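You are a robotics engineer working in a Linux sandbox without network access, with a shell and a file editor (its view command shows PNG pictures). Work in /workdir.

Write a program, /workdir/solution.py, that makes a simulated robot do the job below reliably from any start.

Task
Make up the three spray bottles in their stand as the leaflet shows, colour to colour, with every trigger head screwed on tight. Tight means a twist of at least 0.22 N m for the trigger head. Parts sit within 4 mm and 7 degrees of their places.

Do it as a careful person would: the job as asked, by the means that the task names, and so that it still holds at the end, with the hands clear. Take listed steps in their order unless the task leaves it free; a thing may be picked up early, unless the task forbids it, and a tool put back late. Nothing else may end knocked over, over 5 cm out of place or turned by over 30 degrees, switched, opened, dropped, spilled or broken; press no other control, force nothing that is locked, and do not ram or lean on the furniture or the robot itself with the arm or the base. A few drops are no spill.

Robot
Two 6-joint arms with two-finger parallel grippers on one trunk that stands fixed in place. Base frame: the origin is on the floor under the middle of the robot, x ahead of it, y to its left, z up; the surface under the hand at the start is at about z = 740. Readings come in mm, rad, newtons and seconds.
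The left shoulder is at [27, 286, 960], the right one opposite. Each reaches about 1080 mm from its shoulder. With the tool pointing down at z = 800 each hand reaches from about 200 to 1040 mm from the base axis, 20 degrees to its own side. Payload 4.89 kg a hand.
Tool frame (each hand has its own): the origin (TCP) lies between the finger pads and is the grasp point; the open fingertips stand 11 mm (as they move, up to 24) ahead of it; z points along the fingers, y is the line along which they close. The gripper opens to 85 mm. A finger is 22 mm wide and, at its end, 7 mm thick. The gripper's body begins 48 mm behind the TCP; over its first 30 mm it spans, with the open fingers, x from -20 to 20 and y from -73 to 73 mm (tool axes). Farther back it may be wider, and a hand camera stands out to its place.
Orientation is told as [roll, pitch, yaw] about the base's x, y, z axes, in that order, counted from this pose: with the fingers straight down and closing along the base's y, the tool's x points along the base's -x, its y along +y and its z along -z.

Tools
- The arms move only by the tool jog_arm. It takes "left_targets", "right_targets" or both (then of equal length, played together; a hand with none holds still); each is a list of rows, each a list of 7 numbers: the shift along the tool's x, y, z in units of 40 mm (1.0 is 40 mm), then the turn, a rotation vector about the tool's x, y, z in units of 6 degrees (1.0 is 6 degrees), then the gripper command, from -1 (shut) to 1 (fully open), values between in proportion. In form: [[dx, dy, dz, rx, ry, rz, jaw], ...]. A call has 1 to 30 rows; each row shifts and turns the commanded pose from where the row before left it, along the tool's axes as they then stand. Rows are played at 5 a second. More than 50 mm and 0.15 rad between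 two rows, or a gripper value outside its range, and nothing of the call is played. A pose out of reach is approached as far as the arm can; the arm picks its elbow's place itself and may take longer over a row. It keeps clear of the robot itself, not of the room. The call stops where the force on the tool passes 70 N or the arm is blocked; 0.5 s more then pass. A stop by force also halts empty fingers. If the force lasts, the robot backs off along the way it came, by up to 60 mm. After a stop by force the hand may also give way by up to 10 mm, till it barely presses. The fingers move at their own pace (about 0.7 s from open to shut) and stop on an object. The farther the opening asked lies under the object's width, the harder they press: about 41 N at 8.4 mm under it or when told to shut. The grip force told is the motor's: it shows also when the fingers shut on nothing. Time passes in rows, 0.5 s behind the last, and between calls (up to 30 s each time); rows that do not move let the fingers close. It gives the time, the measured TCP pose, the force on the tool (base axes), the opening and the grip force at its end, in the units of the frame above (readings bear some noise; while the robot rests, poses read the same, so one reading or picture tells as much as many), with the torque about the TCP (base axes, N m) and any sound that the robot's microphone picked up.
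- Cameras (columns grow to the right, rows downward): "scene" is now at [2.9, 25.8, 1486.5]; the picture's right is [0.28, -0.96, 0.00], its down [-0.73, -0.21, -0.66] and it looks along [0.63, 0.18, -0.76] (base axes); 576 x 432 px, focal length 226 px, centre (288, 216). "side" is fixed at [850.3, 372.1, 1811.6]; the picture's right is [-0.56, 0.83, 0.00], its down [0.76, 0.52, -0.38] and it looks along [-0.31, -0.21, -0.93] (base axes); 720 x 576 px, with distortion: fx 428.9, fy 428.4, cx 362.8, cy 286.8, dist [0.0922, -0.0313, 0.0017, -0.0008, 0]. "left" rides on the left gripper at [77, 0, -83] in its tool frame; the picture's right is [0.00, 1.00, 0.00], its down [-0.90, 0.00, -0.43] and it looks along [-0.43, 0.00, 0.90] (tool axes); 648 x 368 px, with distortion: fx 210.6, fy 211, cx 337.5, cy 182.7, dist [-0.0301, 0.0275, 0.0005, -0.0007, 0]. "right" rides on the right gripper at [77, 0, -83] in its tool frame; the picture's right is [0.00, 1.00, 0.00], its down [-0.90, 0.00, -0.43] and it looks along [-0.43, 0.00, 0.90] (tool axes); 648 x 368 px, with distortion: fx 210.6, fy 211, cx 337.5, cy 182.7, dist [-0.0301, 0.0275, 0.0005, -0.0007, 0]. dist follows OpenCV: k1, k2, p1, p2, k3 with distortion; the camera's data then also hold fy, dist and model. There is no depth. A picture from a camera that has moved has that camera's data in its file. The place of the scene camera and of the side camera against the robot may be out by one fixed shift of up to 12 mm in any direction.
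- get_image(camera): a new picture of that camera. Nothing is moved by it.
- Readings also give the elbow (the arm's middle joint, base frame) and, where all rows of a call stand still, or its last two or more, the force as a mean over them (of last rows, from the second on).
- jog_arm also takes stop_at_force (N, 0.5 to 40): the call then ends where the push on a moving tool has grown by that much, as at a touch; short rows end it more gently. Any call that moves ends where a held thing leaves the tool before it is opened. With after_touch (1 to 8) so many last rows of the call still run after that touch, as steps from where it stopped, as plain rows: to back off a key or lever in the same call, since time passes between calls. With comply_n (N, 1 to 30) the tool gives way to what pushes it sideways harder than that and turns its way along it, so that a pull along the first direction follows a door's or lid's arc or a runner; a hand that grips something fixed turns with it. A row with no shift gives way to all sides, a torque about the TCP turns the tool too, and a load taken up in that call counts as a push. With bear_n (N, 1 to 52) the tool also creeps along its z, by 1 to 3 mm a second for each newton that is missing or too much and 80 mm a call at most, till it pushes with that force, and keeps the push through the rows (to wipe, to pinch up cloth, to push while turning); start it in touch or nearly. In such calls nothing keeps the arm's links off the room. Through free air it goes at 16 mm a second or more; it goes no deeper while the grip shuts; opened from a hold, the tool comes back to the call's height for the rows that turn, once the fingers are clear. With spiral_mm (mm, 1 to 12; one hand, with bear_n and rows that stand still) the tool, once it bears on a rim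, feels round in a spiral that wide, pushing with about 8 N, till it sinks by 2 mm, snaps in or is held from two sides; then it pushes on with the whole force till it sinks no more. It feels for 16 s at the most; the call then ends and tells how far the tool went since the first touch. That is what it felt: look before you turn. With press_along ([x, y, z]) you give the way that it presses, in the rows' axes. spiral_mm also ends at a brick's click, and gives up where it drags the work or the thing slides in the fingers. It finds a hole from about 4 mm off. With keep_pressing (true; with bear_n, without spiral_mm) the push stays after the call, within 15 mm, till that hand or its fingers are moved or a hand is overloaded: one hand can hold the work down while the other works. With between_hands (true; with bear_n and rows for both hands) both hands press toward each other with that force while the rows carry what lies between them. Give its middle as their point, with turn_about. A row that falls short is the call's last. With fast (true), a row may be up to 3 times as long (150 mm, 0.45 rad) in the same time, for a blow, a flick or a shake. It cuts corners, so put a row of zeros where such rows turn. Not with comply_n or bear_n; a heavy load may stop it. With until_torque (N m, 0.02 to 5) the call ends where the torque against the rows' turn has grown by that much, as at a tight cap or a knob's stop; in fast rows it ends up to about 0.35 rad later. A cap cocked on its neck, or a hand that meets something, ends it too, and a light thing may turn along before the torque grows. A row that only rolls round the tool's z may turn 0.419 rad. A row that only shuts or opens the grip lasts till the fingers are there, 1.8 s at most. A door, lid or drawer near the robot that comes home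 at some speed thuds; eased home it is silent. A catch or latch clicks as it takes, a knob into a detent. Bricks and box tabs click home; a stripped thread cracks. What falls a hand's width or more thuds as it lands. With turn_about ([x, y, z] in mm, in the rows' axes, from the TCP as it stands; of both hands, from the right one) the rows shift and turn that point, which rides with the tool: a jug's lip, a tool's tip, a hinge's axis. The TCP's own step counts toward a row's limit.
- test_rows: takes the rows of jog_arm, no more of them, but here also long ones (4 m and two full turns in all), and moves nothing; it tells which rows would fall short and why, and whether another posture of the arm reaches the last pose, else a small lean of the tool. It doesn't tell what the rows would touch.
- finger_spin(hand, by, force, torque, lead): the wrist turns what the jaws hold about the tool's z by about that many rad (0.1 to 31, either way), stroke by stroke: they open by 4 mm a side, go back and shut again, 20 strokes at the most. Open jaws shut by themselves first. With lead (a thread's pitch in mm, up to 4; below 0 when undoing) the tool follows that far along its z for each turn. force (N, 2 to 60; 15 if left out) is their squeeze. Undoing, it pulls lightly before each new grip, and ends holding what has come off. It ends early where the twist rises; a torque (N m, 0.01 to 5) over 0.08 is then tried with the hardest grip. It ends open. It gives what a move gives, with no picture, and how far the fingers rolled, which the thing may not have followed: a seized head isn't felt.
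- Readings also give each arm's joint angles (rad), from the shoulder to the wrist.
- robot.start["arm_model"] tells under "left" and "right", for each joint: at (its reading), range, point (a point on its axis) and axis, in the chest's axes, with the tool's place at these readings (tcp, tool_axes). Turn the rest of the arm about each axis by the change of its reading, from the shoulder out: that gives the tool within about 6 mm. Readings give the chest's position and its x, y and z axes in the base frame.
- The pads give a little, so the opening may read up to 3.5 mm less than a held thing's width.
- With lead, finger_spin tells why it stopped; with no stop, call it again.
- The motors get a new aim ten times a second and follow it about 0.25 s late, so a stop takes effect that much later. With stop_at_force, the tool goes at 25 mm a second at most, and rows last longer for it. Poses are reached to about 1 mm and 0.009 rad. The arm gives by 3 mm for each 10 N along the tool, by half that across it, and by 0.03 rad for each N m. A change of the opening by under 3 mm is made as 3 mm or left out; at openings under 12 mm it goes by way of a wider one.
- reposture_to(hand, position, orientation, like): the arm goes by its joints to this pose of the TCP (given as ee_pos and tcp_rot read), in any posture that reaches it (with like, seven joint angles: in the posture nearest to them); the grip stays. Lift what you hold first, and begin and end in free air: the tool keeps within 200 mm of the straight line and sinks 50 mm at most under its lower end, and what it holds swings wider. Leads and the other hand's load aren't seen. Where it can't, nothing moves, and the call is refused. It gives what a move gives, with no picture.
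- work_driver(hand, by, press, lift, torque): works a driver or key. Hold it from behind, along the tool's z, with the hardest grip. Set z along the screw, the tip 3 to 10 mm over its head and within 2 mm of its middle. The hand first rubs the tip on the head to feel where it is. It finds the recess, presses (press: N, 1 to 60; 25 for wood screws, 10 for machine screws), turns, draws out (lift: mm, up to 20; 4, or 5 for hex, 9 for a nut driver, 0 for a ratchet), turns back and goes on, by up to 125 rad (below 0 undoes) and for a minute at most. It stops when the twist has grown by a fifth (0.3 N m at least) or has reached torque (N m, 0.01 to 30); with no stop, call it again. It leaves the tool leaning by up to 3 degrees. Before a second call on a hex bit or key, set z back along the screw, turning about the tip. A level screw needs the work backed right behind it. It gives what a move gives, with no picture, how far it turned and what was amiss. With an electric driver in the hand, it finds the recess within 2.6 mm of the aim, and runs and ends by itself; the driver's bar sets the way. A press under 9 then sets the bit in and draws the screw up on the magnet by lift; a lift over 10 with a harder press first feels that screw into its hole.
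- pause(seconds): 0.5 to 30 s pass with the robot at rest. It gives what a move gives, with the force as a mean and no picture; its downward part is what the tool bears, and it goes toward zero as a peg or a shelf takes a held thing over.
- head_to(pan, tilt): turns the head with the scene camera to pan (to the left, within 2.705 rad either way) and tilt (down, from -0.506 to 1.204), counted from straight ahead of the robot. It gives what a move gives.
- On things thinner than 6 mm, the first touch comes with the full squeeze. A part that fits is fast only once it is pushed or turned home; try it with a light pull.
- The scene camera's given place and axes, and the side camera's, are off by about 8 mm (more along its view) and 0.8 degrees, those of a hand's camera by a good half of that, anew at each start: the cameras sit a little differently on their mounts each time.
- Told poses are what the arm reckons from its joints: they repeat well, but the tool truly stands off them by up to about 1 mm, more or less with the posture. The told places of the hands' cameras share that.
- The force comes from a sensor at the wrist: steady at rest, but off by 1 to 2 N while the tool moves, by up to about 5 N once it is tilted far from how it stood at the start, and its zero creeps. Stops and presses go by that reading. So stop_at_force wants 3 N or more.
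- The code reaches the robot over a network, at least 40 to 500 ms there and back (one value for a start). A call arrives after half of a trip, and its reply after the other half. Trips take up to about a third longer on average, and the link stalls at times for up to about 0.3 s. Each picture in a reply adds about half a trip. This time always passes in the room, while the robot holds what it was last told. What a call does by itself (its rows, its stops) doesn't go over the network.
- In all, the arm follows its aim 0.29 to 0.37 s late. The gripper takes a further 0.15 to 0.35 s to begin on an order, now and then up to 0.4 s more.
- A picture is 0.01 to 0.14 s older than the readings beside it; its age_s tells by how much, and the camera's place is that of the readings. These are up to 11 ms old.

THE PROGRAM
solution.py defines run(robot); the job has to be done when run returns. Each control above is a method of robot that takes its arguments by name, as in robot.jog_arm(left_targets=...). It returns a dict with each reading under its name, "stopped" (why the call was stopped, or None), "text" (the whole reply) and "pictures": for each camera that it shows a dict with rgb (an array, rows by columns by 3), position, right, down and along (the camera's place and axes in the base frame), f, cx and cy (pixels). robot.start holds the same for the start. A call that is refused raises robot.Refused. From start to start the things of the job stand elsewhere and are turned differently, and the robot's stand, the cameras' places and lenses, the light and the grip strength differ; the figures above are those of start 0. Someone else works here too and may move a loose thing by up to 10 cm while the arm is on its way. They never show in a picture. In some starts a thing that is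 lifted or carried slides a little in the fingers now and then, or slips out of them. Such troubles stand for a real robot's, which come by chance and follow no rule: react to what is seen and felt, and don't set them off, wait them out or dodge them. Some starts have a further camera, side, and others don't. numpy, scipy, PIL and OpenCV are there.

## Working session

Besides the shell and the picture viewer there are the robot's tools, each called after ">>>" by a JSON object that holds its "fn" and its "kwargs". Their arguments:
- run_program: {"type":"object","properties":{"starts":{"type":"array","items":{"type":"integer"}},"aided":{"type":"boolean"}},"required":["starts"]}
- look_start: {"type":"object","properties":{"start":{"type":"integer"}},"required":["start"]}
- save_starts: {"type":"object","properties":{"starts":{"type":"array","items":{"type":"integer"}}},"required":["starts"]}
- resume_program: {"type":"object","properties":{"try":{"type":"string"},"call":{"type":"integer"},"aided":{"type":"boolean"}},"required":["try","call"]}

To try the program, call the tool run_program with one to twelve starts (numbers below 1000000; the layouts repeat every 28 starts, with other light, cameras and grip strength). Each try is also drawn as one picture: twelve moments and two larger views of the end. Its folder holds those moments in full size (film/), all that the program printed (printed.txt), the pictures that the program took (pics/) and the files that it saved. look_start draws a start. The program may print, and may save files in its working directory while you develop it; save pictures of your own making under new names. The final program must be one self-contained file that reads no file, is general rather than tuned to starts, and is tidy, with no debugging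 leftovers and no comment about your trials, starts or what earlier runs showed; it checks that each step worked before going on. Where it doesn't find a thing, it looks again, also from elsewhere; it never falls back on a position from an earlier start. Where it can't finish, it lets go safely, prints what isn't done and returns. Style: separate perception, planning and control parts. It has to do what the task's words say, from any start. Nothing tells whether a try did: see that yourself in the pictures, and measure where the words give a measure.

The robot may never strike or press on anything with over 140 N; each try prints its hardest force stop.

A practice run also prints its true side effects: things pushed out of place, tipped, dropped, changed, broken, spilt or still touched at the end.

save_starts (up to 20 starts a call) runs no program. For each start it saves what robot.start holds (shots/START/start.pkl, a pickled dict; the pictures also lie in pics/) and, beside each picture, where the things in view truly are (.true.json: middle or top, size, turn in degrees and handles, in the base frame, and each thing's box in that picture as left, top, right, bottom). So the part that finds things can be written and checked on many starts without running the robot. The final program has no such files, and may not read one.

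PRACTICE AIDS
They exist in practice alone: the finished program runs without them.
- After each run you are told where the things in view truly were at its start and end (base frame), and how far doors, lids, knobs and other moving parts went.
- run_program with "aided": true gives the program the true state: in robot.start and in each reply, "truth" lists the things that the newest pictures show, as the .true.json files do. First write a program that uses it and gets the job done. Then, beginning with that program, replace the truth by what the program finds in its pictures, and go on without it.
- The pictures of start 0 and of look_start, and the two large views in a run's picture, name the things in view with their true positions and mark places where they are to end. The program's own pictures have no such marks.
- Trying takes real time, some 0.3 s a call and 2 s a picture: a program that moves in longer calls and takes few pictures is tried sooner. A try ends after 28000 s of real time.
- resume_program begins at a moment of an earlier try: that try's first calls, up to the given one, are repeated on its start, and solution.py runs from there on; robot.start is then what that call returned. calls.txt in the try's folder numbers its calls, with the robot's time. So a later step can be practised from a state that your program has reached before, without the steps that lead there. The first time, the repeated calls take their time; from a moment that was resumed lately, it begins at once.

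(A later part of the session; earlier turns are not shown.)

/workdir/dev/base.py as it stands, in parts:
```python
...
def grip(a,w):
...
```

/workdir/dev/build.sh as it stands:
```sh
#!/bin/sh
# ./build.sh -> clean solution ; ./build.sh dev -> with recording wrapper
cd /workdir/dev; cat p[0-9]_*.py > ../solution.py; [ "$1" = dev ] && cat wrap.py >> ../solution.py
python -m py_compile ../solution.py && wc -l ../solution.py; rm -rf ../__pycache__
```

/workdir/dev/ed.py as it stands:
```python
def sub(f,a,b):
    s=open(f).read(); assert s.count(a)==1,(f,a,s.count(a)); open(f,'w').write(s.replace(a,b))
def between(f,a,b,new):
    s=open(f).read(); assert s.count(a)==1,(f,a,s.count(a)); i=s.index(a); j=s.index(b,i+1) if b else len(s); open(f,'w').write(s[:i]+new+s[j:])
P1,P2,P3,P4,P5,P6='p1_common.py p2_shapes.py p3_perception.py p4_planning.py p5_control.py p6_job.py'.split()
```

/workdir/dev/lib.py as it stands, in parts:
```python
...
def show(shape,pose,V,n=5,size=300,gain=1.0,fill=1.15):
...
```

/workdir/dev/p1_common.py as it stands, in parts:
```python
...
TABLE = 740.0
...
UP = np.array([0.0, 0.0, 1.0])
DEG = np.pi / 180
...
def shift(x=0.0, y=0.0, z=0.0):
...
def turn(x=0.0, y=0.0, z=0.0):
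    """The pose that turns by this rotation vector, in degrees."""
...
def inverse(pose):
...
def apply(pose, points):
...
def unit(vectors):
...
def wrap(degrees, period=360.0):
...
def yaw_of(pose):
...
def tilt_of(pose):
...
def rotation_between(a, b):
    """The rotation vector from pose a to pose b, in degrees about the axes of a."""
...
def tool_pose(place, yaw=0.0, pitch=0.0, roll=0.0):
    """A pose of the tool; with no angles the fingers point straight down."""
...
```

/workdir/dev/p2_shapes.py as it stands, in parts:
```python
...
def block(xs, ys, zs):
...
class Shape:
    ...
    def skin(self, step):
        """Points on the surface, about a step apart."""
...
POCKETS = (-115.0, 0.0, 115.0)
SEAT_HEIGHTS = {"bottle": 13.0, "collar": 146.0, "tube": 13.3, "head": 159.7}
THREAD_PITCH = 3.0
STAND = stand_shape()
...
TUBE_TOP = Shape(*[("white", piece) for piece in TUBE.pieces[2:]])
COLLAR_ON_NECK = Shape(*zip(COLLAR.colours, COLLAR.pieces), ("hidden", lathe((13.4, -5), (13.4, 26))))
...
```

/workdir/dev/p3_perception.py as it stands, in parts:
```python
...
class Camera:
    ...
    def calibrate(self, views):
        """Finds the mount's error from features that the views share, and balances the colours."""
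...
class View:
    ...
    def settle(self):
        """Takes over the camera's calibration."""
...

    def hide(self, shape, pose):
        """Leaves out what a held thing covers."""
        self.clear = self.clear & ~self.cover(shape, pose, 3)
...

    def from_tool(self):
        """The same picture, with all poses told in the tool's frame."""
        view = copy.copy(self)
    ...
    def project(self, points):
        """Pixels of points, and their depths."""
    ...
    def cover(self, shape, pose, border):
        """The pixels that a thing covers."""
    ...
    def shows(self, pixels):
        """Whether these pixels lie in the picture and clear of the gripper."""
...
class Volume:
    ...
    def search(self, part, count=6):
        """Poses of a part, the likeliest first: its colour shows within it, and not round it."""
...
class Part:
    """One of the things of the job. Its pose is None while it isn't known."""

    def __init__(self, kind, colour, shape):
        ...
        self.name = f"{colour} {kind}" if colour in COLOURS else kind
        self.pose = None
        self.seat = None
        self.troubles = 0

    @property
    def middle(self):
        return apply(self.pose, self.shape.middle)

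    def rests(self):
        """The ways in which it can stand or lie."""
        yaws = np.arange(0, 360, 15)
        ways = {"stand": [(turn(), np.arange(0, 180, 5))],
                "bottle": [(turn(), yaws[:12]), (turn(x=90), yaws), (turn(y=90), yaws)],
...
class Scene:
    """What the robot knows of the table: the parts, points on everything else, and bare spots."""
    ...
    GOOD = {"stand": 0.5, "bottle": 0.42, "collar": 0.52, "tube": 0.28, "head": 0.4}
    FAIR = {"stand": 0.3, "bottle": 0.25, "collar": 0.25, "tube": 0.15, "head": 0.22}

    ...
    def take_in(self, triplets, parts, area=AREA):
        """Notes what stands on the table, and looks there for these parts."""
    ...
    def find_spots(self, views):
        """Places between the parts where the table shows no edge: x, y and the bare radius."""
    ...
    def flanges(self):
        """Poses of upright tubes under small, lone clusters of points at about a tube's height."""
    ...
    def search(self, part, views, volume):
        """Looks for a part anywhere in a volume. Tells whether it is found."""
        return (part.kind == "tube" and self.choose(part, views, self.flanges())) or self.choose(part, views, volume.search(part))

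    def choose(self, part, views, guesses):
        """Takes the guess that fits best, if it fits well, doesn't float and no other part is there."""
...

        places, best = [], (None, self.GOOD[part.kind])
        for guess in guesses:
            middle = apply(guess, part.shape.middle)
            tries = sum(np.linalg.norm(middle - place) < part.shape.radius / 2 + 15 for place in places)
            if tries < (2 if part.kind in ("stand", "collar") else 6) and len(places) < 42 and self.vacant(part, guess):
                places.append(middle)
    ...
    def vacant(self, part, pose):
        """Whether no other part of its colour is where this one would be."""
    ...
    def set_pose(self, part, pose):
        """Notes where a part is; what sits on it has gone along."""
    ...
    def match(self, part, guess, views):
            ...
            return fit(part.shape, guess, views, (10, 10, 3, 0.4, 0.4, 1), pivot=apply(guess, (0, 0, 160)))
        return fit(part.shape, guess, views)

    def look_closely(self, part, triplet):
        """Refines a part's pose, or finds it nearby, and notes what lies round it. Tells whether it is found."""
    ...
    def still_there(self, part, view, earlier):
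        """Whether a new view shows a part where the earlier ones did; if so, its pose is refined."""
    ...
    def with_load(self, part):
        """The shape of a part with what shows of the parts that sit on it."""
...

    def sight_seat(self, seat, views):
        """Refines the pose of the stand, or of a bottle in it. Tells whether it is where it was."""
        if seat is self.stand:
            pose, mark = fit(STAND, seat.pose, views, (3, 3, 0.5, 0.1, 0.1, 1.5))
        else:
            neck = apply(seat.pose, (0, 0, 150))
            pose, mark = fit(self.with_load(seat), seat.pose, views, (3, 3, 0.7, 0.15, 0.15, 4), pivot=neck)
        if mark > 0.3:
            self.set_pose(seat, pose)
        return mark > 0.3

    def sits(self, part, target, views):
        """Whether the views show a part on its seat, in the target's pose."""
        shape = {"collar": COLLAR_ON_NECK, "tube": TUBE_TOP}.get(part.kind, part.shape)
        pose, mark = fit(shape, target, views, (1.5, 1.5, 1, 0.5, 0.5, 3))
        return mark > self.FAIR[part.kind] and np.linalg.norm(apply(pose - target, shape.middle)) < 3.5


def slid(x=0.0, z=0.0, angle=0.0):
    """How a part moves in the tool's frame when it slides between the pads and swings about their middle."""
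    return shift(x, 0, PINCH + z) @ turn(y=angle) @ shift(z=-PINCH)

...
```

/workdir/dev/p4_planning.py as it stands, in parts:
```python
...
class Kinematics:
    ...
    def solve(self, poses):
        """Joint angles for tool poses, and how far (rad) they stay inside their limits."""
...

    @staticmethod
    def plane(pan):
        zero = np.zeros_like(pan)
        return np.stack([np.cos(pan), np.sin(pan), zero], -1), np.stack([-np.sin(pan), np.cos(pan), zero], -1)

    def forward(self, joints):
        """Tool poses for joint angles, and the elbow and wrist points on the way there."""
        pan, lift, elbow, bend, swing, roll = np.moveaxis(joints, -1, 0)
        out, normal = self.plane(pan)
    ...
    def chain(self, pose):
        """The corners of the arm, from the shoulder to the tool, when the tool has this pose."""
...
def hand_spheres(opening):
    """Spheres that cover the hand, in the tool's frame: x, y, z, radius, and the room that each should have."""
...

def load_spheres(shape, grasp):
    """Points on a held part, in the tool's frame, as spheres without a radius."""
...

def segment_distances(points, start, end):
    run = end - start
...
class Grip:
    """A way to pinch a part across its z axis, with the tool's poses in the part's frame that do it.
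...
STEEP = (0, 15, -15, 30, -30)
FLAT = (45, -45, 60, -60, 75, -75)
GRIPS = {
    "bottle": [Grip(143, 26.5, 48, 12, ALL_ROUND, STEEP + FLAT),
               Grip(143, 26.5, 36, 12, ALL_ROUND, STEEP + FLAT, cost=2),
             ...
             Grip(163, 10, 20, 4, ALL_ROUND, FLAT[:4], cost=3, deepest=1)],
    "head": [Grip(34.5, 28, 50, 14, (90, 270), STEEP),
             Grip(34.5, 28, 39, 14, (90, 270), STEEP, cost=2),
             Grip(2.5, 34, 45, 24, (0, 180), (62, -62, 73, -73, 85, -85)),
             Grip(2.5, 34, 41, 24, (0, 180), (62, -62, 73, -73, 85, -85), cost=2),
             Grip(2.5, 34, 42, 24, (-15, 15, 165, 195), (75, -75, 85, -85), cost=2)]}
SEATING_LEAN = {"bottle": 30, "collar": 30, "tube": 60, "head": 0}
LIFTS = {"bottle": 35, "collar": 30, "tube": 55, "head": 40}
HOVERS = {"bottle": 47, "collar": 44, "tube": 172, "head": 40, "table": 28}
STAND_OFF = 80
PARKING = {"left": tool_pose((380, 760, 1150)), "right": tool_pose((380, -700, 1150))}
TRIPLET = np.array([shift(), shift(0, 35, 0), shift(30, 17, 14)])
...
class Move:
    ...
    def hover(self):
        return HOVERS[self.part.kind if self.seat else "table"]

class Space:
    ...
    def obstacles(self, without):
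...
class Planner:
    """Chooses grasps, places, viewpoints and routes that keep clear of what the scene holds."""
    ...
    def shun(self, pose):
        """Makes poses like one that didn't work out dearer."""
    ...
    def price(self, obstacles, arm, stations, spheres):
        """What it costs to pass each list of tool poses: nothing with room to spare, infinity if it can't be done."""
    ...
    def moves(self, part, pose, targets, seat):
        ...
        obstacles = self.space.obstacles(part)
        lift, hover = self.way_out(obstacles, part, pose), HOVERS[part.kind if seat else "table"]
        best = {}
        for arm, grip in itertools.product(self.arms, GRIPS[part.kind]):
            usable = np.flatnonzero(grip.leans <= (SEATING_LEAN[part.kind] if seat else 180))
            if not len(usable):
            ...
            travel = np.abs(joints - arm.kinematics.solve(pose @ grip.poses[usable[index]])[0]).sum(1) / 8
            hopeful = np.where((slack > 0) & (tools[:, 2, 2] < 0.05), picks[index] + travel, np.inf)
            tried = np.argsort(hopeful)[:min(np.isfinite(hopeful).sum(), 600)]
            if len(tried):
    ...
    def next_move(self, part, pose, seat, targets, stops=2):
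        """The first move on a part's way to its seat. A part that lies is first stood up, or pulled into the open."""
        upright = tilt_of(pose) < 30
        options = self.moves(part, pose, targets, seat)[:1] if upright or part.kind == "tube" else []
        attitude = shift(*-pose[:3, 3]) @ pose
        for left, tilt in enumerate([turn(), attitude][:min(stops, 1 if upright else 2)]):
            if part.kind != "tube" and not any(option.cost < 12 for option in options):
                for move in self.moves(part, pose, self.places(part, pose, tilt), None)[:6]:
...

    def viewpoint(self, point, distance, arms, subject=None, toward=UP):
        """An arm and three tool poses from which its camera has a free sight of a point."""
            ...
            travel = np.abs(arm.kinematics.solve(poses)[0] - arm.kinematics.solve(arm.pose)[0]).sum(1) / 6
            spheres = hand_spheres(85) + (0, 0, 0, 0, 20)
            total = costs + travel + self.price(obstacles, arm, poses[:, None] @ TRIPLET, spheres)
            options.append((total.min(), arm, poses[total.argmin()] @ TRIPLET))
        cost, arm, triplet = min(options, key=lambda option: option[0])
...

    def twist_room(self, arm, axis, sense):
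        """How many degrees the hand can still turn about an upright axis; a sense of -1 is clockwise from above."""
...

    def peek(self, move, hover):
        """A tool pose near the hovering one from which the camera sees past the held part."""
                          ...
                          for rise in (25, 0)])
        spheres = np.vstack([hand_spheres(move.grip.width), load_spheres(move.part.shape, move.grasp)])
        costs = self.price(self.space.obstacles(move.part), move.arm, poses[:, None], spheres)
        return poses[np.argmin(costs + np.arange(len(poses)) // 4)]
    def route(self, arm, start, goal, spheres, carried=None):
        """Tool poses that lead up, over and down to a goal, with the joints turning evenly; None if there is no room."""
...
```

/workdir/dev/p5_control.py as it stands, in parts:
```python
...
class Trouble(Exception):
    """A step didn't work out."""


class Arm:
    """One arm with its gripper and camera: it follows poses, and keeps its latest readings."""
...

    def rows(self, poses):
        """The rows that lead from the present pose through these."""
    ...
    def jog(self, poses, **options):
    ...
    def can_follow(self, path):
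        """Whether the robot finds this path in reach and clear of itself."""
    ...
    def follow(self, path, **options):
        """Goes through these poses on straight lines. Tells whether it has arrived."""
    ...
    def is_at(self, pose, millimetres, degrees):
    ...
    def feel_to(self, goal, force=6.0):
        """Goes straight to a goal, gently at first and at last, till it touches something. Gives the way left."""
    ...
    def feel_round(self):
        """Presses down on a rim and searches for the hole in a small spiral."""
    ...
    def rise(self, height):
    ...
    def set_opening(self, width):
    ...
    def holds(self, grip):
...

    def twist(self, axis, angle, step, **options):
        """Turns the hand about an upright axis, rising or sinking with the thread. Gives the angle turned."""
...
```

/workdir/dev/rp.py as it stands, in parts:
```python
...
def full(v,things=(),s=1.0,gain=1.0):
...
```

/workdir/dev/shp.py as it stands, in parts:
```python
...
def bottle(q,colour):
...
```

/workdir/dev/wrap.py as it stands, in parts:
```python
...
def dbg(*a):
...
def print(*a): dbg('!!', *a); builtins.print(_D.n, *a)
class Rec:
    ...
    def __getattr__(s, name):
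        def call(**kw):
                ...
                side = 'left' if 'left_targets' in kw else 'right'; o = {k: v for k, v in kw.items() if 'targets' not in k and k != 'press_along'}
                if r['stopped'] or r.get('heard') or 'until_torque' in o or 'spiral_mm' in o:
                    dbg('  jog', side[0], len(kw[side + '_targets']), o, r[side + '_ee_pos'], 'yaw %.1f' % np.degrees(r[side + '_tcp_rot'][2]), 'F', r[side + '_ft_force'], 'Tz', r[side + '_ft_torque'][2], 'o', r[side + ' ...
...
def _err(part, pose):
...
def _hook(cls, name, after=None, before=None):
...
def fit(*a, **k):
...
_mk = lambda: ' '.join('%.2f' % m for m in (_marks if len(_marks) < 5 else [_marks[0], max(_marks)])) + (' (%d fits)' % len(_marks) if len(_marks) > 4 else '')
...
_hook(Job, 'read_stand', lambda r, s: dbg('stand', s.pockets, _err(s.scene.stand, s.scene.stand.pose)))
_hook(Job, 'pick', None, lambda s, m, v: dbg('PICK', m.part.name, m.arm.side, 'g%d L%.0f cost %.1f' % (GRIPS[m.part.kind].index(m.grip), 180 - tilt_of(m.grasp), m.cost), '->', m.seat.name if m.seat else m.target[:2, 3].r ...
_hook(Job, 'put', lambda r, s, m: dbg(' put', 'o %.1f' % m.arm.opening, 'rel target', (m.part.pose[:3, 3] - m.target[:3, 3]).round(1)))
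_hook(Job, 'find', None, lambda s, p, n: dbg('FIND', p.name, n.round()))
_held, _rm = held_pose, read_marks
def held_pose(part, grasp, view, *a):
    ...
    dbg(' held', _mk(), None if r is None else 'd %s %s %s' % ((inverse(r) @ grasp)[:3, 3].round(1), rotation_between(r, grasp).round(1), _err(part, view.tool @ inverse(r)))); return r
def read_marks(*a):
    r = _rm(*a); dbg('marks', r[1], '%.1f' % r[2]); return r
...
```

View /workdir/dev/m.png

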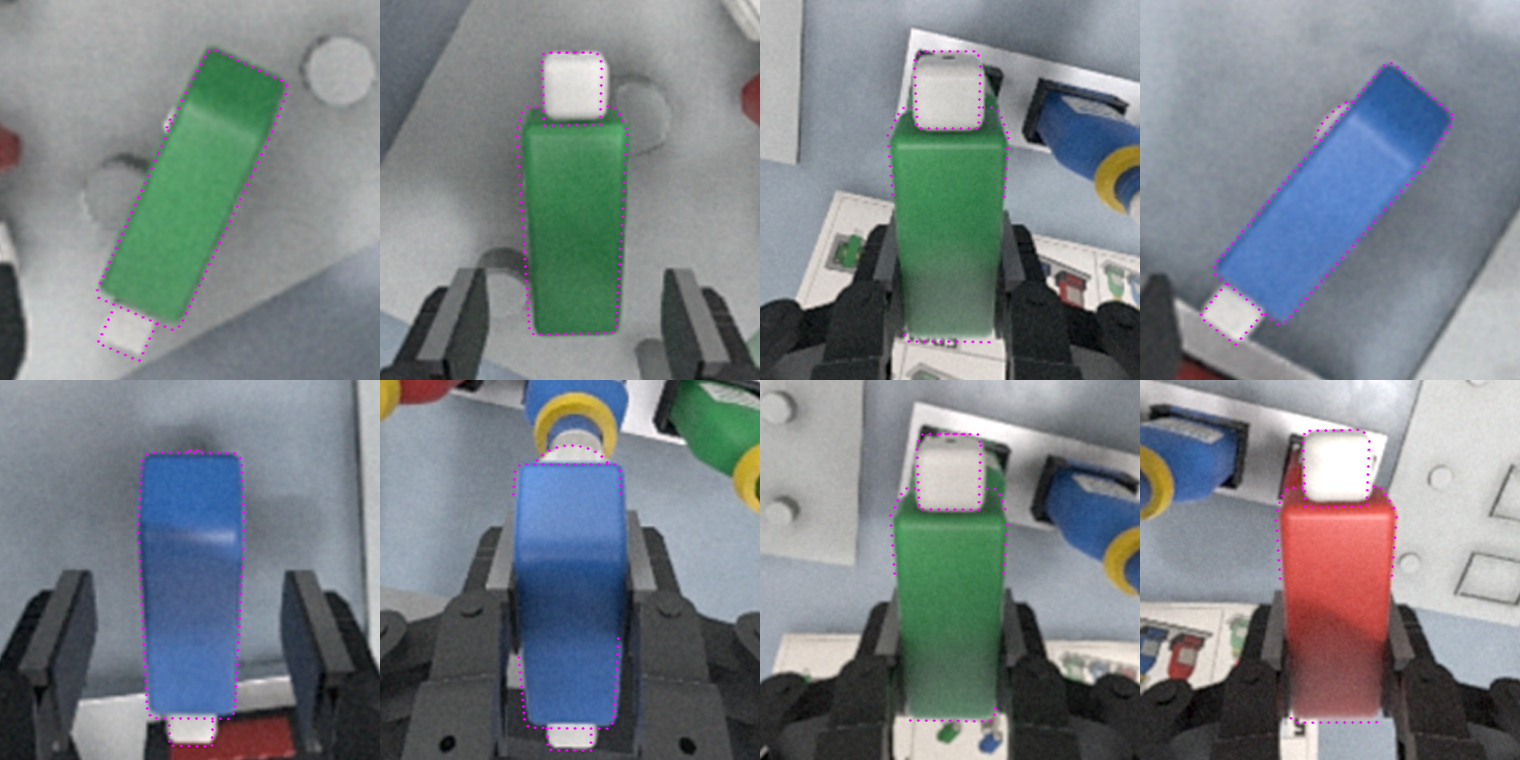

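```bash
cd /workdir/dev && cp p6_job.py old6.txt && python - <<'E'
from ed import *
# ---------- perception
sub(P3,'''        self.pose = None
        self.seat = None
        self.troubles = 0
''','''        self.pose = None
        self.last_seen = np.array([520, 150, TABLE])
        self.seat = None
        self.turned = 0.0
        self.done = False
        self.troubles = 0

    def lose(self, near):
        self.pose, self.seat, self.last_seen = None, None, np.array(near)
''')
sub(P3,'''    """One of the things of the job. Its pose is None while it isn't known."""''','''    """One of the things of the job. Its pose is None while it isn't known; a head is turned so far down its thread."""''')
sub(P3,'''        return (part.kind == "tube" and self.choose(part, views, self.flanges())) or self.choose(part, views, volume.search(part))
''','''        if part.kind == "tube" and self.choose(part, views, self.flanges()):
            return True
        guesses = volume.search(part)
        if part is self.stand and part.pose is not None:
            guesses = [guess @ turn(z=180 * (guess[:3, 0] @ part.pose[:3, 0] < 0)) for guess in guesses]
        return self.choose(part, views, guesses)
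''')
sub(P3,'''        return fit(part.shape, guess, views)

''','''        pose, mark = fit(part.shape, guess, views)
        if part.kind in ("bottle", "head") and tilt_of(pose) < 8:
            upright = shift(*apply(pose, part.shape.middle)) @ turn(z=yaw_of(pose)) @ shift(*-part.shape.middle)
            upright, level_mark = fit(part.shape, upright, views, (5, 5, 5, 0.01, 0.01, 5), (3, 2, 2))
            if level_mark > mark - 0.15:
                return upright, mark
        return pose, mark

''')
between(P3,'    def sight_seat(','def slid(','''    def sight_seat(self, seat, views):
        """Refines the pose of the stand, or of a bottle in it. Tells whether it is where it was, as far as they show."""
        neck = apply(seat.pose, (0, 0, 150))
        if seat is self.stand:
            pose, mark = fit(STAND, seat.pose, views, (3, 3, 0.5, 0.1, 0.1, 1.5))
        elif any(view.project(neck)[1] > 40 and view.shows(view.project(neck)[0]) for view in views):
            pose, mark = fit(self.with_load(seat), seat.pose, views, (3, 3, 0.7, 0.15, 0.15, 4), pivot=neck)
        else:
            return True
        if mark > 0.3:
            self.set_pose(seat, pose)
        return mark > 0.3

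    def sits(self, part, target, views):
        """Whether the views show a part on its seat, in the target's pose."""
        shape = {"collar": COLLAR_ON_NECK, "tube": TUBE_TOP}.get(part.kind, part.shape)
        pose, mark = fit(shape, target, views, (1.5, 1.5, 1, 0.5, 0.5, 3))
        return mark > self.FAIR[part.kind] and np.linalg.norm(apply(pose - target, shape.middle)) < 3.5


''')
sub(P3,'''FAIR = {"stand": 0.3, "bottle": 0.25, "collar": 0.25, "tube": 0.15, "head": 0.22}''','''FAIR = {"stand": 0.3, "bottle": 0.25, "collar": 0.25, "tube": 0.15, "head": 0.22}''')
# ---------- planning
between(P4,'''    "head": [Grip(34.5, 28, 50''','LIFTS =','''    "head": [Grip(34.5, 28, 50, 14, (90, 270), STEEP),
             Grip(34.5, 28, 39, 14, (90, 270), STEEP, cost=2),
             Grip(2.5, 34, 45, 24, (0, 180), SIDEWAYS),
             Grip(2.5, 34, 41, 24, (0, 180), SIDEWAYS, cost=2),
             Grip(2.5, 34, 42, 24, (-15, 15, 165, 195), SIDEWAYS, cost=2)]}
SEATING_LEAN = {"bottle": 30, "collar": 30, "tube": 60, "head": 105}
''')
sub(P4,'''FLAT = (45, -45, 60, -60, 75, -75)
''','''FLAT = (45, -45, 60, -60, 75, -75)
SIDEWAYS = (62, -62, 73, -73, 85, -85, 103, -103)
''')
sub(P4,'''HOVERS = {"bottle": 47, "collar": 44, "tube": 172, "head": 40, "table": 28}''','''HOVERS = {"bottle": 47, "collar": 44, "tube": 172, "head": 40}''')
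sub(P4,'''        return HOVERS[self.part.kind if self.seat else "table"]''','''        return (HOVERS if self.seat else LIFTS)[self.part.kind]''')
sub(P4,'''HOVERS[part.kind if seat else "table"]
        best = {}''','''(HOVERS if seat else LIFTS)[part.kind]
        steepest = 0 if part.seat else SEATING_LEAN[part.kind] if seat else 180
        best = {}''')
sub(P4,'''np.flatnonzero(grip.leans <= (SEATING_LEAN[part.kind] if seat else 180))''','''np.flatnonzero(grip.leans <= steepest)''')
sub(P4,'''            hopeful = np.where((slack > 0) & (tools[:, 2, 2] < 0.05), picks[index] + travel, np.inf)
''','''            realigning = 0.04 * target * (part.kind == "head" and seat is not None)
            hopeful = np.where((slack > 0) & (tools[:, 2, 2] < 0.3), picks[index] + travel + realigning, np.inf)
''')
sub(P4,'''if upright or part.kind == "tube" else []''','''if upright or part.kind in ("tube", "head") else []''')
sub(P4,'''            if part.kind != "tube" and not any(option.cost < 12 for option in options):''','''            if part.kind != "tube" and not part.seat and not any(option.cost < 12 for option in options):''')
sub(P4,'''    def viewpoint(self, point, distance, arms, subject=None, toward=UP):''','''    def viewpoint(self, point, distance, arms, spheres, subject=None, toward=UP):''')
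sub(P4,'''            spheres = hand_spheres(85) + (0, 0, 0, 0, 20)
            total = costs + travel + self.price(obstacles, arm, poses[:, None] @ TRIPLET, spheres)
''','''            total = costs + travel + self.price(obstacles, arm, poses[:, None] @ TRIPLET, spheres + (0, 0, 0, 0, 20))
''')
sub(P4,'''    @property
    def hover(self):''','''    @property
    def spheres(self):
        """Spheres that cover the hand and the part in it."""
        points = apply(inverse(self.grasp), self.part.shape.skin(12))
        return np.vstack([hand_spheres(self.grip.width), np.c_[points, np.zeros(len(points)), np.full(len(points), 12)]])

    @property
    def hover(self):''')
between(P4,'def load_spheres(','def segment_distances','')
sub(P4,'''        spheres = np.vstack([hand_spheres(move.grip.width), load_spheres(move.part.shape, move.grasp)])
        costs = self.price(self.space.obstacles(move.part), move.arm, poses[:, None], spheres)''','''        costs = self.price(self.space.obstacles(move.part), move.arm, poses[:, None], move.spheres)''')
between(P4,'    def twist_room(','    def peek(','''    @staticmethod
    def twist_room(arm, sense):
        """How many degrees the upright hand can still turn; a sense of -1 is clockwise from above."""
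        roll = arm.kinematics.solve(arm.pose)[0][5]
        direction = np.sign(wrap(arm.kinematics.solve(arm.pose @ turn(z=-sense))[0][5] - roll, 2 * np.pi))
        return (arm.kinematics.limits[5, 1] - direction * roll) / DEG

''')
# ---------- control
between(P5,'    def twist(',None,'')
s=open(P5).read().rstrip('\n')+'\n'; open(P5,'w').write(s)
E
cat > p6_job.py <<'E'


# ======================================================================================
# The job
# ======================================================================================

SURVEY = {
    "right": [(470, -330, 1080, 0, 15, 0), (580, -200, 1090, -80, 10, 0), (720, -300, 1070, 0, 5, -10),
              (720, -60, 1070, 20, 0, 0), (560, -120, 1090, 80, 10, 0), (460, -30, 1080, 10, 15, 10),
              (540, -330, 1080, 80, 0, -10)],
    "left": [(470, 720, 1080, 10, 15, 0), (580, 660, 1090, 80, 10, 0), (700, 720, 1080, 0, 5, 10),
             (600, 560, 1080, -80, 10, 10), (740, 470, 1070, 15, 0, 0), (700, 200, 1070, 0, 5, -10),
             (560, 260, 1090, -80, 10, 0), (470, 150, 1080, 0, 15, 0), (540, 380, 1080, 80, 5, -10),
             (470, 440, 1070, 0, 15, 0)]}
DROPS_IN_FROM = {"bottle": 15, "collar": 12, "tube": 10, "head": 7}
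THREAD_ANGLE = 740.0
BACK_TURN = 40.0
TIGHTENING_TORQUE = 0.36
POCKET_PLAY = 5.5


class Job:
    """The steps of the leaflet, each checked and, where it went wrong, taken again."""

    def __init__(self, robot):
        self.arms = {side: Arm(robot, side) for side in PARKING}
        self.scene = Scene()
        self.planner = Planner(self.scene, list(self.arms.values()))
        self.working = None
        self.held = None
        self.pockets = {}
        self.thread_angle = THREAD_ANGLE

    def do(self):
        scene = self.scene
        self.survey()
        self.read_stand()
        for parts in (scene.bottles.values(), scene.collars, scene.tubes, scene.heads.values()):
            self.fit_all(list(parts))

    # ---- getting about

    def use(self, arm):
        """Makes way for this arm: the other one goes to its parking place."""
        if self.working not in (None, arm):
            self.travel(self.working, PARKING[self.working.side])
        self.working = arm

    def travel(self, arm, goal, onward=()):
        """Takes a hand, and what it holds, to a pose; only if it could also go on along the onward poses."""
        self.use(arm)
        spheres = self.held.spheres if self.held else hand_spheres(round(float(arm.opening)))
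        path = self.planner.route(arm, arm.pose, goal, spheres, self.held and self.held.part)
        if path is None or not arm.can_follow([*path, *onward]):
            self.planner.shun(goal)
            raise Blocked("no way there")
        arrived = arm.follow(path)
        self.check_hold()
        if not arrived:
            self.planner.shun(goal)
            arm.rise(25)
            raise Blocked("stopped on the way")

    # ---- looking

    def survey(self):
        """Takes pictures of the whole table with both hands' cameras, from above all that stands on it."""
        for arm in self.arms.values():
            arm.rise(max(1110 - arm.pose[2, 3], 1))
        triplets = []
        for side, stations in SURVEY.items():
            arm, taken = self.arms[side], []
            other, = set(self.arms.values()) - {arm}
            other.follow([PARKING[other.side]])
            for station in stations:
                taken.append(arm.views(tool_pose(station[:3], *station[3:]) @ TRIPLET))
            arm.camera.calibrate([view for triplet in taken for view in triplet[:2]])
            for view in itertools.chain(*taken):
                view.settle()
            triplets += taken
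            self.working = arm
        self.scene.take_in(triplets, self.scene.parts)
        self.scene.find_spots([triplet[0] for triplet in triplets])

    def look(self, point, distance, arm=None, subject=None, toward=UP):
        """Three pictures of a point, from places next to each other."""
        held = self.held
        arms = [held.arm] if held else [arm] if arm else self.planner.arms
        for _ in range(6):
            found = self.planner.viewpoint(point, distance, arms, held.spheres if held else hand_spheres(85), subject, toward)
            if found is None:
                break
            arm, poses = found
            with contextlib.suppress(Blocked):
                self.travel(arm, poses[0], poses[1:])
                if held:
                    return [view.without(held.part.shape, held.grasp) for view in arm.views(poses)]
                arm.set_opening(85)
                return arm.views(poses)
        raise Blocked("no place to look from")

    def find(self, part):
        """Looks for a part that isn't where it was: on the seats near that place, then ever farther from it."""
        scene, near = self.scene, part.last_seen
        with contextlib.suppress(Blocked):
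            if self.find_on_seat(part):
                return
        places = sorted(block((330, 560, 790), range(-380, 800, 230), (TABLE,)), key=lambda place: np.linalg.norm(place - near))
        sights = [(np.r_[near[:2], TABLE], side) for side in ((0, 0, 1), (-1, 1, 2), (-1, -1, 2))]
        for place, toward in sights + [(place, UP) for place in places]:
            with contextlib.suppress(Blocked):
                first = self.look(place, 340, toward=np.array(toward))
                scene.take_in([first], [part], (place[:2] - 300, place[:2] + 300))
                if part.pose is not None:
                    other_side = unit((part.middle - first[0].eye) * (1, 1, 0)) + 3 * UP
                    second = self.look(part.middle, 240, subject=part, toward=other_side)
                    if scene.choose(part, first + second, [part.pose]):
                        return
            part.pose = None
        raise Failure(f"the {part.name} is nowhere to be seen")

    def find_on_seat(self, part):
        """Whether a part has dropped onto a seat near where it was lost; it may sit there, or be perched on it."""
        for seat in self.seats(part):
            targets = self.targets(part, seat)
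            if np.linalg.norm((targets[0, :3, 3] - part.last_seen)[:2]) < 70:
                views = self.look(apply(targets[0], part.shape.vertices[-1] * UP), 240)
                if part.kind != "head" and self.scene.sits(part, targets[0], views):
                    part.pose, part.seat, part.done = targets[0], seat, True
                    return True
                turns = targets if part.kind == "head" else targets[:1]
                for height in (0, 14, 28):
                    if self.scene.choose(part, views, shift(z=height) @ turns, tries=len(turns)):
                        offset = part.pose[:3, 3] - targets[0, :3, 3]
                        if part.kind == "head" and np.linalg.norm(offset[:2]) < 5 and offset[2] < 6:
                            part.seat = seat
                        return True
        return False

    def find_stand(self):
        """Looks where the stand has been moved to, with all that sits in it."""
        stand = self.scene.stand
        for toward in (0, 0, 1), (-1, 1, 2), (-1, -1, 2):
            if self.scene.look_closely(stand, self.look(stand.middle, 400, subject=stand, toward=np.array(toward))):
                return
        raise Trouble("the stand can't be made out")

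    def read_stand(self):
        """Looks at the stand's long sides till its front and the colour of each pocket are plain."""
        stand, views = self.scene.stand, []
        if stand.pose is None:
            self.find(stand)
        for x, side in itertools.product((0, -90, 90), (-1, 1)):
            with contextlib.suppress(Blocked):
                toward = stand.pose[:3, :3] @ (0, side, 1)
                views += self.look(apply(stand.pose, (x, 28 * side, 30)), 280, subject=stand, toward=toward)
            self.scene.choose(stand, views, [stand.pose])
            front, colours, sureness = read_marks(stand.pose, views)
            if sureness > 3:
                break
        stand.pose, self.pockets = front, dict(zip(colours, POCKETS))

    # ---- choosing what to do

    def seats(self, part):
        """What a part can still go on."""
        if part.kind in ("stand", "bottle"):
            return [self.scene.stand] * (part.kind == "bottle")
        taken = [other.seat for other in self.scene.parts if other.kind == part.kind and other is not part]
        return [bottle for bottle in self.scene.bottles.values()
                if bottle not in taken and (part.kind != "head" or bottle.colour == part.colour)]

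    def targets(self, part, seat):
        """The poses in which a part sits on its seat. For a head, the first is the handiest to start its thread from."""
        x = self.pockets[part.colour] if part.kind == "bottle" else 0
        yaws = np.arange(0, 360, {"bottle": 180, "head": 15}.get(part.kind, 30))
        if part.kind == "head":
            yaws = yaw_of(inverse(seat.pose) @ self.scene.stand.pose) + self.thread_angle - BACK_TURN - 10 - yaws
        return np.array([seat.pose @ shift(x, 0, SEAT_HEIGHTS[part.kind]) @ turn(z=yaw) for yaw in yaws])

    def plan(self, part, seat):
        return self.planner.next_move(part, part.pose, seat, part.pose[None] if part.seat else self.targets(part, seat))

    def choose_work(self, parts):
        """The part to fit next and its seat, such that the other parts get seats that suit them too."""
        pairs = [(part, seat) for part in parts for seat in self.seats(part)]
        if parts[0].kind in ("bottle", "head"):
            return min(pairs, key=lambda pair: (not pair[0].seat, pair[0].troubles // 2, tilt_of(pair[0].pose) // 30))
        moves = [self.plan(*pair) for pair in pairs]
        costs = np.reshape([move.cost + 3 * (move.arm is not self.working) if move else 1e3 for move in moves], (len(parts), -1))
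        rows, columns = linear_sum_assignment(costs)
        first = np.argmin(costs[rows, columns] + [1e3 * (part.troubles // 2) for part in parts])
        return pairs[rows[first] * costs.shape[1] + columns[first]]

    def fit_all(self, parts):
        """Puts each of three parts of a kind on its seat."""
        part = None
        for _ in range(22):
            for lost in parts:
                if lost.pose is None:
                    self.find(lost)
            left = [part for part in parts if not part.done]
            if not left:
                return
            if part not in left:
                part, seat = self.choose_work(left)
            try:
                self.advance(part, seat)
            except Trouble as trouble:
                print(f"{part.name}: {trouble}; trying again")
                self.let_go()
                part.troubles += 1
                if part.troubles > 6:
                    break
                part = None
        raise Failure(f"the {parts[0].kind}s could not all be fitted")

    def advance(self, part, seat):
        """Looks at a part closely, and takes it one step on: toward its seat, onto it, or down its thread."""
        move = self.plan(part, seat)
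        point = (part.pose @ move.grasp)[:3, 3] if move else part.middle
        for _ in range(2):
            views, before = self.look(point, 200, move and move.arm, part), part.middle
            if not self.scene.look_closely(part, views):
                part.lose(before)
                raise Trouble("it isn't where it was")
            point = part.middle
            if np.linalg.norm(point - before) < 25:
                break
        move = self.plan(part, seat)
        if move is None:
            self.planner.shun(views[0].tool)
            raise Trouble("no room to take it")
        self.take(move, views)
        if part.seat:
            self.screw_on(move)
        else:
            self.lift(move)
            self.put(move)
            self.release(move)
            if move.seat:
                self.check_seat(move)

    # ---- taking and putting

    def take(self, move, views):
        """Grips a part, after making sure on the way down that it hasn't been moved."""
        arm, part = move.arm, move.part
        grasping = part.pose @ move.grasp
        self.travel(arm, grasping @ shift(z=-STAND_OFF), [grasping, shift(*move.lift[-1]) @ grasping])
        arm.set_opening(move.grip.opening)
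        try:
            for back in (32, 0):
                view = arm.view()
                if not self.scene.still_there(part, view, views):
                    raise Trouble("it has been moved")
                views, grasping = [*views, view], part.pose @ move.grasp
                arm.follow([grasping @ shift(z=(inverse(grasping) @ arm.pose)[2, 3])])
                if arm.feel_to(grasping @ shift(z=-back), 5) > 4:
                    self.planner.shun(grasping)
                    raise Trouble("the hand met something")
            if arm.stopped:
                arm.follow([arm.pose @ shift(z=-1.5)])
            if not self.scene.still_there(part, arm.view(), views):
                raise Trouble("it isn't between the fingers")
            arm.set_opening(move.grip.squeeze)
            if not arm.holds(move.grip):
                self.planner.shun(grasping)
                raise Trouble("the grip failed")
        except Trouble:
            arm.set_opening(move.grip.opening)
            arm.follow([grasping @ shift(z=-STAND_OFF)])
            raise
        self.held, move.origin = move, part.pose

    def lift(self, move):
        arm, start = move.arm, move.arm.pose
        lifted = arm.follow([shift(*step) @ start for step in move.lift], stop_at_force=20)
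        self.check_hold()
        if not lifted:
            self.planner.shun(start)
            raise Trouble("it is caught on something")
        move.part.turned = 0.0

    def check_hold(self):
        move = self.held
        if move and not move.arm.holds(move.grip):
            self.held = None
            move.part.lose(apply(move.arm.pose @ inverse(move.grasp), move.part.shape.middle))
            move.arm.set_opening(move.grip.opening)
            move.arm.rise(30)
            raise Trouble("it slipped out of the fingers")

    def aim(self, move):
        """Brings the held part over its target, going by what the camera shows of both."""
        arm, part, seat = move.arm, move.part, move.seat
        for _ in range(3):
            hover = shift(z=move.hover) @ move.target @ move.grasp
            self.travel(arm, self.planner.peek(move, hover) if seat else hover, [hover, move.target @ move.grasp])
            views = arm.views([arm.pose, hover] if seat else [hover])
            self.check_hold()
            squash = min((arm.opening + 0.2) / move.grip.width, 1) if part.kind == "bottle" else 1
            move.grasp = held_grasp(part, move.grasp, views, squash)
            if not seat:
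                break
            on_seat = inverse(seat.pose) @ move.target
            sighted = self.scene.sight_seat(seat, [view.without(part.shape, move.grasp) for view in views])
            if not sighted:
                self.find_stand()
            move.target = seat.pose @ on_seat
            if sighted:
                break
        else:
            raise Trouble("its seat isn't where it was")
        arrived = arm.follow([shift(z=move.hover) @ move.target @ move.grasp], stop_at_force=10)
        self.check_hold()
        if not arrived:
            raise Trouble("it can't be brought over its place")

    def put(self, move):
        """Lowers the held part till it rests on its target."""
        arm, part = move.arm, move.part
        slack = DROPS_IN_FROM[part.kind] if move.seat else 11
        for attempt in range(3):
            self.aim(move)
            height = (move.target @ move.grasp)[2, 3]
            arm.feel_to(shift(z=height - 3 - arm.pose[2, 3]) @ arm.pose)
            if arm.pose[2, 3] > height + slack and attempt and move.seat and arm.holds(move.grip):
                arm.feel_round()
                arm.feel_to(shift(z=height - 3 - arm.pose[2, 3]) @ arm.pose)
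            self.check_hold()
            if arm.pose[2, 3] < height + slack:
                return
            arm.rise(height + move.hover - arm.pose[2, 3])
        raise Trouble("it doesn't go in")

    def release(self, move):
        """Opens the fingers and draws the hand back."""
        arm, part = move.arm, move.part
        part.pose, self.held = arm.pose @ inverse(move.grasp), None
        arm.set_opening(move.grip.opening)
        arm.follow([arm.pose @ shift(z=-STAND_OFF)])

    def check_seat(self, move):
        """Makes sure that a part has stayed on its seat."""
        part, scene = move.part, self.scene
        part.pose, top = move.target, apply(move.target, part.shape.vertices[-1] * UP)
        if not (scene.sits(part, move.target, [move.arm.view()]) or scene.sits(part, move.target, self.look(top, 220))):
            part.lose(top)
            raise Trouble("it isn't plainly on its seat")
        part.seat, part.done = move.seat, part.kind != "head"

    def let_go(self):
        """Puts a part that is still in the hand back where it came from, or else gently down where it is."""
        move = self.held
        if move and not move.part.seat:
            move.target, move.seat = move.origin, None
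            try:
                self.put(move)
            except Trouble:
                if self.held:
                    underside = apply(move.arm.pose @ inverse(move.grasp), move.part.shape.vertices)[:, 2].min()
                    move.arm.feel_to(shift(z=TABLE - underside) @ move.arm.pose, 4)
        if self.held:
            self.release(move)

    # ---- screwing

    def twist(self, move, angle, step, pull=0.0, **options):
        """Turns the held head about its neck and along its thread; below zero is on."""
        arm, head = move.arm, move.part
        yaw, turned = yaw_of(head.pose), head.turned

        def pose(by):
            sunk = np.clip([turned, turned - by], 0, self.thread_angle + 30) * THREAD_PITCH / 360
            return shift(z=sunk[0] - sunk[1]) @ head.pose @ turn(z=by)

        angles = np.linspace(0, angle, int(np.ceil(abs(angle) / step)) + 1)[1:]
        arm.jog([shift(z=pull) @ pose(by) @ move.grasp for by in angles], **options)
        by = angle / 2 + wrap(yaw_of(arm.pose @ inverse(move.grasp)) - yaw - angle / 2)
        head.pose, head.turned = pose(by), max(turned - by, 0)
        self.check_hold()
        return by

    def regrip(self, move, sense):
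        """Lets go of a head on its neck, turns the hand back by half a turn and takes the head again."""
        arm, head = move.arm, move.part
        arm.set_opening(move.grip.opening)
        self.held = None
        arm.follow([shift(z=48) @ head.pose @ turn(z=-sense * angle) @ move.grasp for angle in (0, 90, 180)])
        move.grasp = turn(z=180) @ move.grasp
        if arm.feel_to(head.pose @ move.grasp) > 3:
            arm.rise(STAND_OFF)
            raise Trouble("the hand met something")
        arm.set_opening(move.grip.squeeze)
        self.held = move

    def start_thread(self, move):
        """Turns a head back out of its thread, and sets it on where its nozzle will end at the front."""
        head = move.part
        start = yaw_of(self.scene.stand.pose) + self.thread_angle
        left = head.turned + BACK_TURN
        left += (start - yaw_of(head.pose) - left) % 360
        while left > 1.5:
            room = self.planner.twist_room(move.arm, 1) - 3
            stroke = left if left < min(room, 200) else min(room, 200, left - BACK_TURN)
            if stroke < 5 and left > room:
                self.regrip(move, 1)
                continue
            if head.turned > self.thread_angle - 30:
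                stroke = min(stroke, 30)
            by = self.twist(move, stroke, 2 if stroke <= 30 else 8, pull=2.5 * (head.turned < stroke), until_torque=0.8)
            if move.arm.stopped:
                raise Trouble("it doesn't turn back")
            left -= by
        head.turned = 0.0
        move.arm.feel_to(shift(z=-2) @ head.pose @ move.grasp, 3)

    def tighten(self, move):
        """Runs a head down its thread, then turns it by small steps till the torque at rest is enough."""
        arm, head = move.arm, move.part
        rest, running = arm.torque[2], True
        while head.turned < self.thread_angle + 200:
            room = self.planner.twist_room(arm, -1) - 3
            ahead = self.thread_angle - 25 - head.turned
            if running and room < min(ahead + 50, 120) and (room < 20 or ahead < 5) or room < 5:
                self.regrip(move, -1)
                rest = arm.torque[2]
            elif running and ahead > 5:
                self.twist(move, -min(room, ahead, 230), 8, until_torque=0.15)
                running = not arm.stopped
            elif arm.torque[2] - rest > TIGHTENING_TORQUE:
                return
            else:
                running = False
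                self.twist(move, -2.5 if arm.torque[2] - rest < 0.1 else -1, 2.5)
        head.turned = 0.0
        raise Trouble("its thread doesn't bite")

    def screw_on(self, move):
        """Screws a head on tight, turns its bottle straight in the pocket and checks where the nozzle points."""
        head, scene = move.part, self.scene
        self.start_thread(move)
        self.tighten(move)
        turned = head.turned
        self.twist(move, POCKET_PLAY + 2, 1.5)
        head.turned = turned
        self.release(move)
        if turned < THREAD_ANGLE - 120:
            raise Trouble("it has jammed on its thread")
        views = self.look(head.middle, 220, move.arm, head)
        if not scene.choose(head, views, [head.pose]):
            raise Trouble("it can't be made out on its neck")
        off = yaw_of(inverse(scene.stand.pose) @ head.pose)
        self.thread_angle -= off
        head.rounds += 1
        head.done = abs(off) < 5 or head.rounds > 2

    # ---- ending

    def finish(self):
        """Lets go of what is held, takes the hands away and tells what isn't done."""
        with contextlib.suppress(Trouble):
            self.let_go()
            self.use(None)
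        left = [part.name for part in self.scene.parts[1:] if not part.done]
        print("Not done: " + ", ".join(left) if left else "All three bottles are made up.")


def run(robot):
    job = Job(robot)
    try:
        job.do()
    except (Failure, Trouble, robot.Refused) as problem:
        print("Giving up:", problem)
    job.finish()
E
python - <<'E'
from ed import *
sub(P5,'''    """A step didn't work out."""
''','''    """A step didn't work out; it may be taken again."""


class Blocked(Trouble):
    """A hand can't get somewhere."""


class Failure(Exception):
    """The job can't be finished."""
''')
sub(P5,'''    def rows(self, poses):''','''    def views(self, poses):
        """A picture from each of these poses, which lie close together."""
        views = []
        for pose in poses:
            if not self.is_at(pose, 1.5, 0.5):
                self.follow([pose])
            views.append(self.view())
        return views

    def rows(self, poses):''')
between(P3,'    def hide(self','    def from_tool','''    def without(self, shape, grasp):
        """The same picture, leaving out what a held thing covers."""
        view = copy.copy(self)
        view.clear = self.clear & ~self.cover(shape, self.tool @ inverse(grasp), 3)
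        view.framed, view.maps = np.pad(view.clear, 1), {}
        return view

''')
sub(P3,'''        self.turned = 0.0
''','''        self.turned = 0.0
        self.rounds = 0
''')
sub(P3,'''    def choose(self, part, views, guesses):''','''    def choose(self, part, views, guesses, tries=None):''')
sub(P3,'''        places, best = [], (None, self.GOOD[part.kind])
''','''        places, best = [], (None, self.GOOD[part.kind])
        tries = tries or (2 if part.kind in ("stand", "collar") else 6)
''')
sub(P3,'''            tries = sum(np.linalg.norm(middle - place) < part.shape.radius / 2 + 15 for place in places)
            if tries < (2 if part.kind in ("stand", "collar") else 6) and len(places) < 42 and self.vacant(part, guess):''','''            tried = sum(np.linalg.norm(middle - place) < part.shape.radius / 2 + 15 for place in places)
            if tried < tries and len(places) < 42 and self.vacant(part, guess):''')
# wrapper
sub('wrap.py',"_hook(Job, 'pick',","_hook(Job, 'take',")
sub('wrap.py',"(m.part.pose[:3, 3] - m.target[:3, 3]).round(1)","((m.arm.pose @ inverse(m.grasp))[:3, 3] - m.target[:3, 3]).round(1)")
sub('wrap.py',"lambda s, p, n: dbg('FIND', p.name, n.round()))","lambda s, p: dbg('FIND', p.name, p.last_seen.round()))\n_hook(Job, 'twist', lambda r, s, m, a, *k, **o: dbg('  twist %.1f by %.1f turned %.1f Tz %.3f F %s dz %.1f o %.1f' % (a, r, m.part.turned, m.arm.torque[2], m.arm.force, (m.arm.pose @ inverse(m.grasp))[2, 3] - m.part.pose[2, 3], m.arm.opening)))\n_hook(Job, 'screw_on', lambda r, s, m: print('SCREWED', m.part.name, 'turned %.1f next %.1f' % (m.part.turned, s.thread_angle), m.part.done, _err(m.part, m.part.pose), _err(m.part.seat, m.part.seat.pose)))")
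between('wrap.py','_held, _rm =','def read_marks','''_held, _rm = held_grasp, read_marks
def held_grasp(part, grasp, views, *a):
    _marks.clear(); r = _held(part, grasp, views, *a)
    dbg(' held', _mk(), 'd %s %s %s' % ((inverse(r) @ grasp)[:3, 3].round(1), rotation_between(r, grasp).round(1), _err(part, views[-1].tool @ inverse(r)))); return r
''')
sub('wrap.py',"or 'until_torque' in o or 'spiral_mm' in o","or 'spiral_mm' in o")
E
tail -22 pl.py | head -16; ./build.sh dev
```

```text
    S,P=setup(r); print('==',r); t0=time.time()
    def do(part,seat,targets):
        o=[]; t=time.time()
        for k in range(4):
            m=P.next_move(part,part.pose,seat,np.array(targets)); o.append(md(m))
            if m is None: break
            a=m.arm; vp=P.viewpoint((part.pose@m.grasp)[:3,3],200,[a],part)
            if vp is None: o.append('NOVIEW')
            else:
                r1=P.route(a,a.pose,vp[1][0],hand_spheres(85)); r2=P.route(a,vp[1][2],part.pose@m.grasp@shift(z=-80),hand_spheres(m.grip.opening))
                hv=shift(z=m.hover)@m.target@m.grasp; pk=P.peek(m,hv)
                r3=P.route(a,shift(*m.lift[-1])@part.pose@m.grasp,pk,np.vstack([hand_spheres(m.grip.width),load_spheres(part.shape,m.grasp)]),part)
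                o.append('/'.join('NOROUTE' if x is None else str(len(x)) for x in (r1,r2,r3))); a.pose=m.target@m.grasp@shift(z=-80)
            part.pose=m.target
            if m.seat: break
        part.pose=targets[0]; part.seat=seat; print(' ',part.name,' '.join(o),'%.0fs'%(time.time()-t),end=';')
1897 ../solution.py
```

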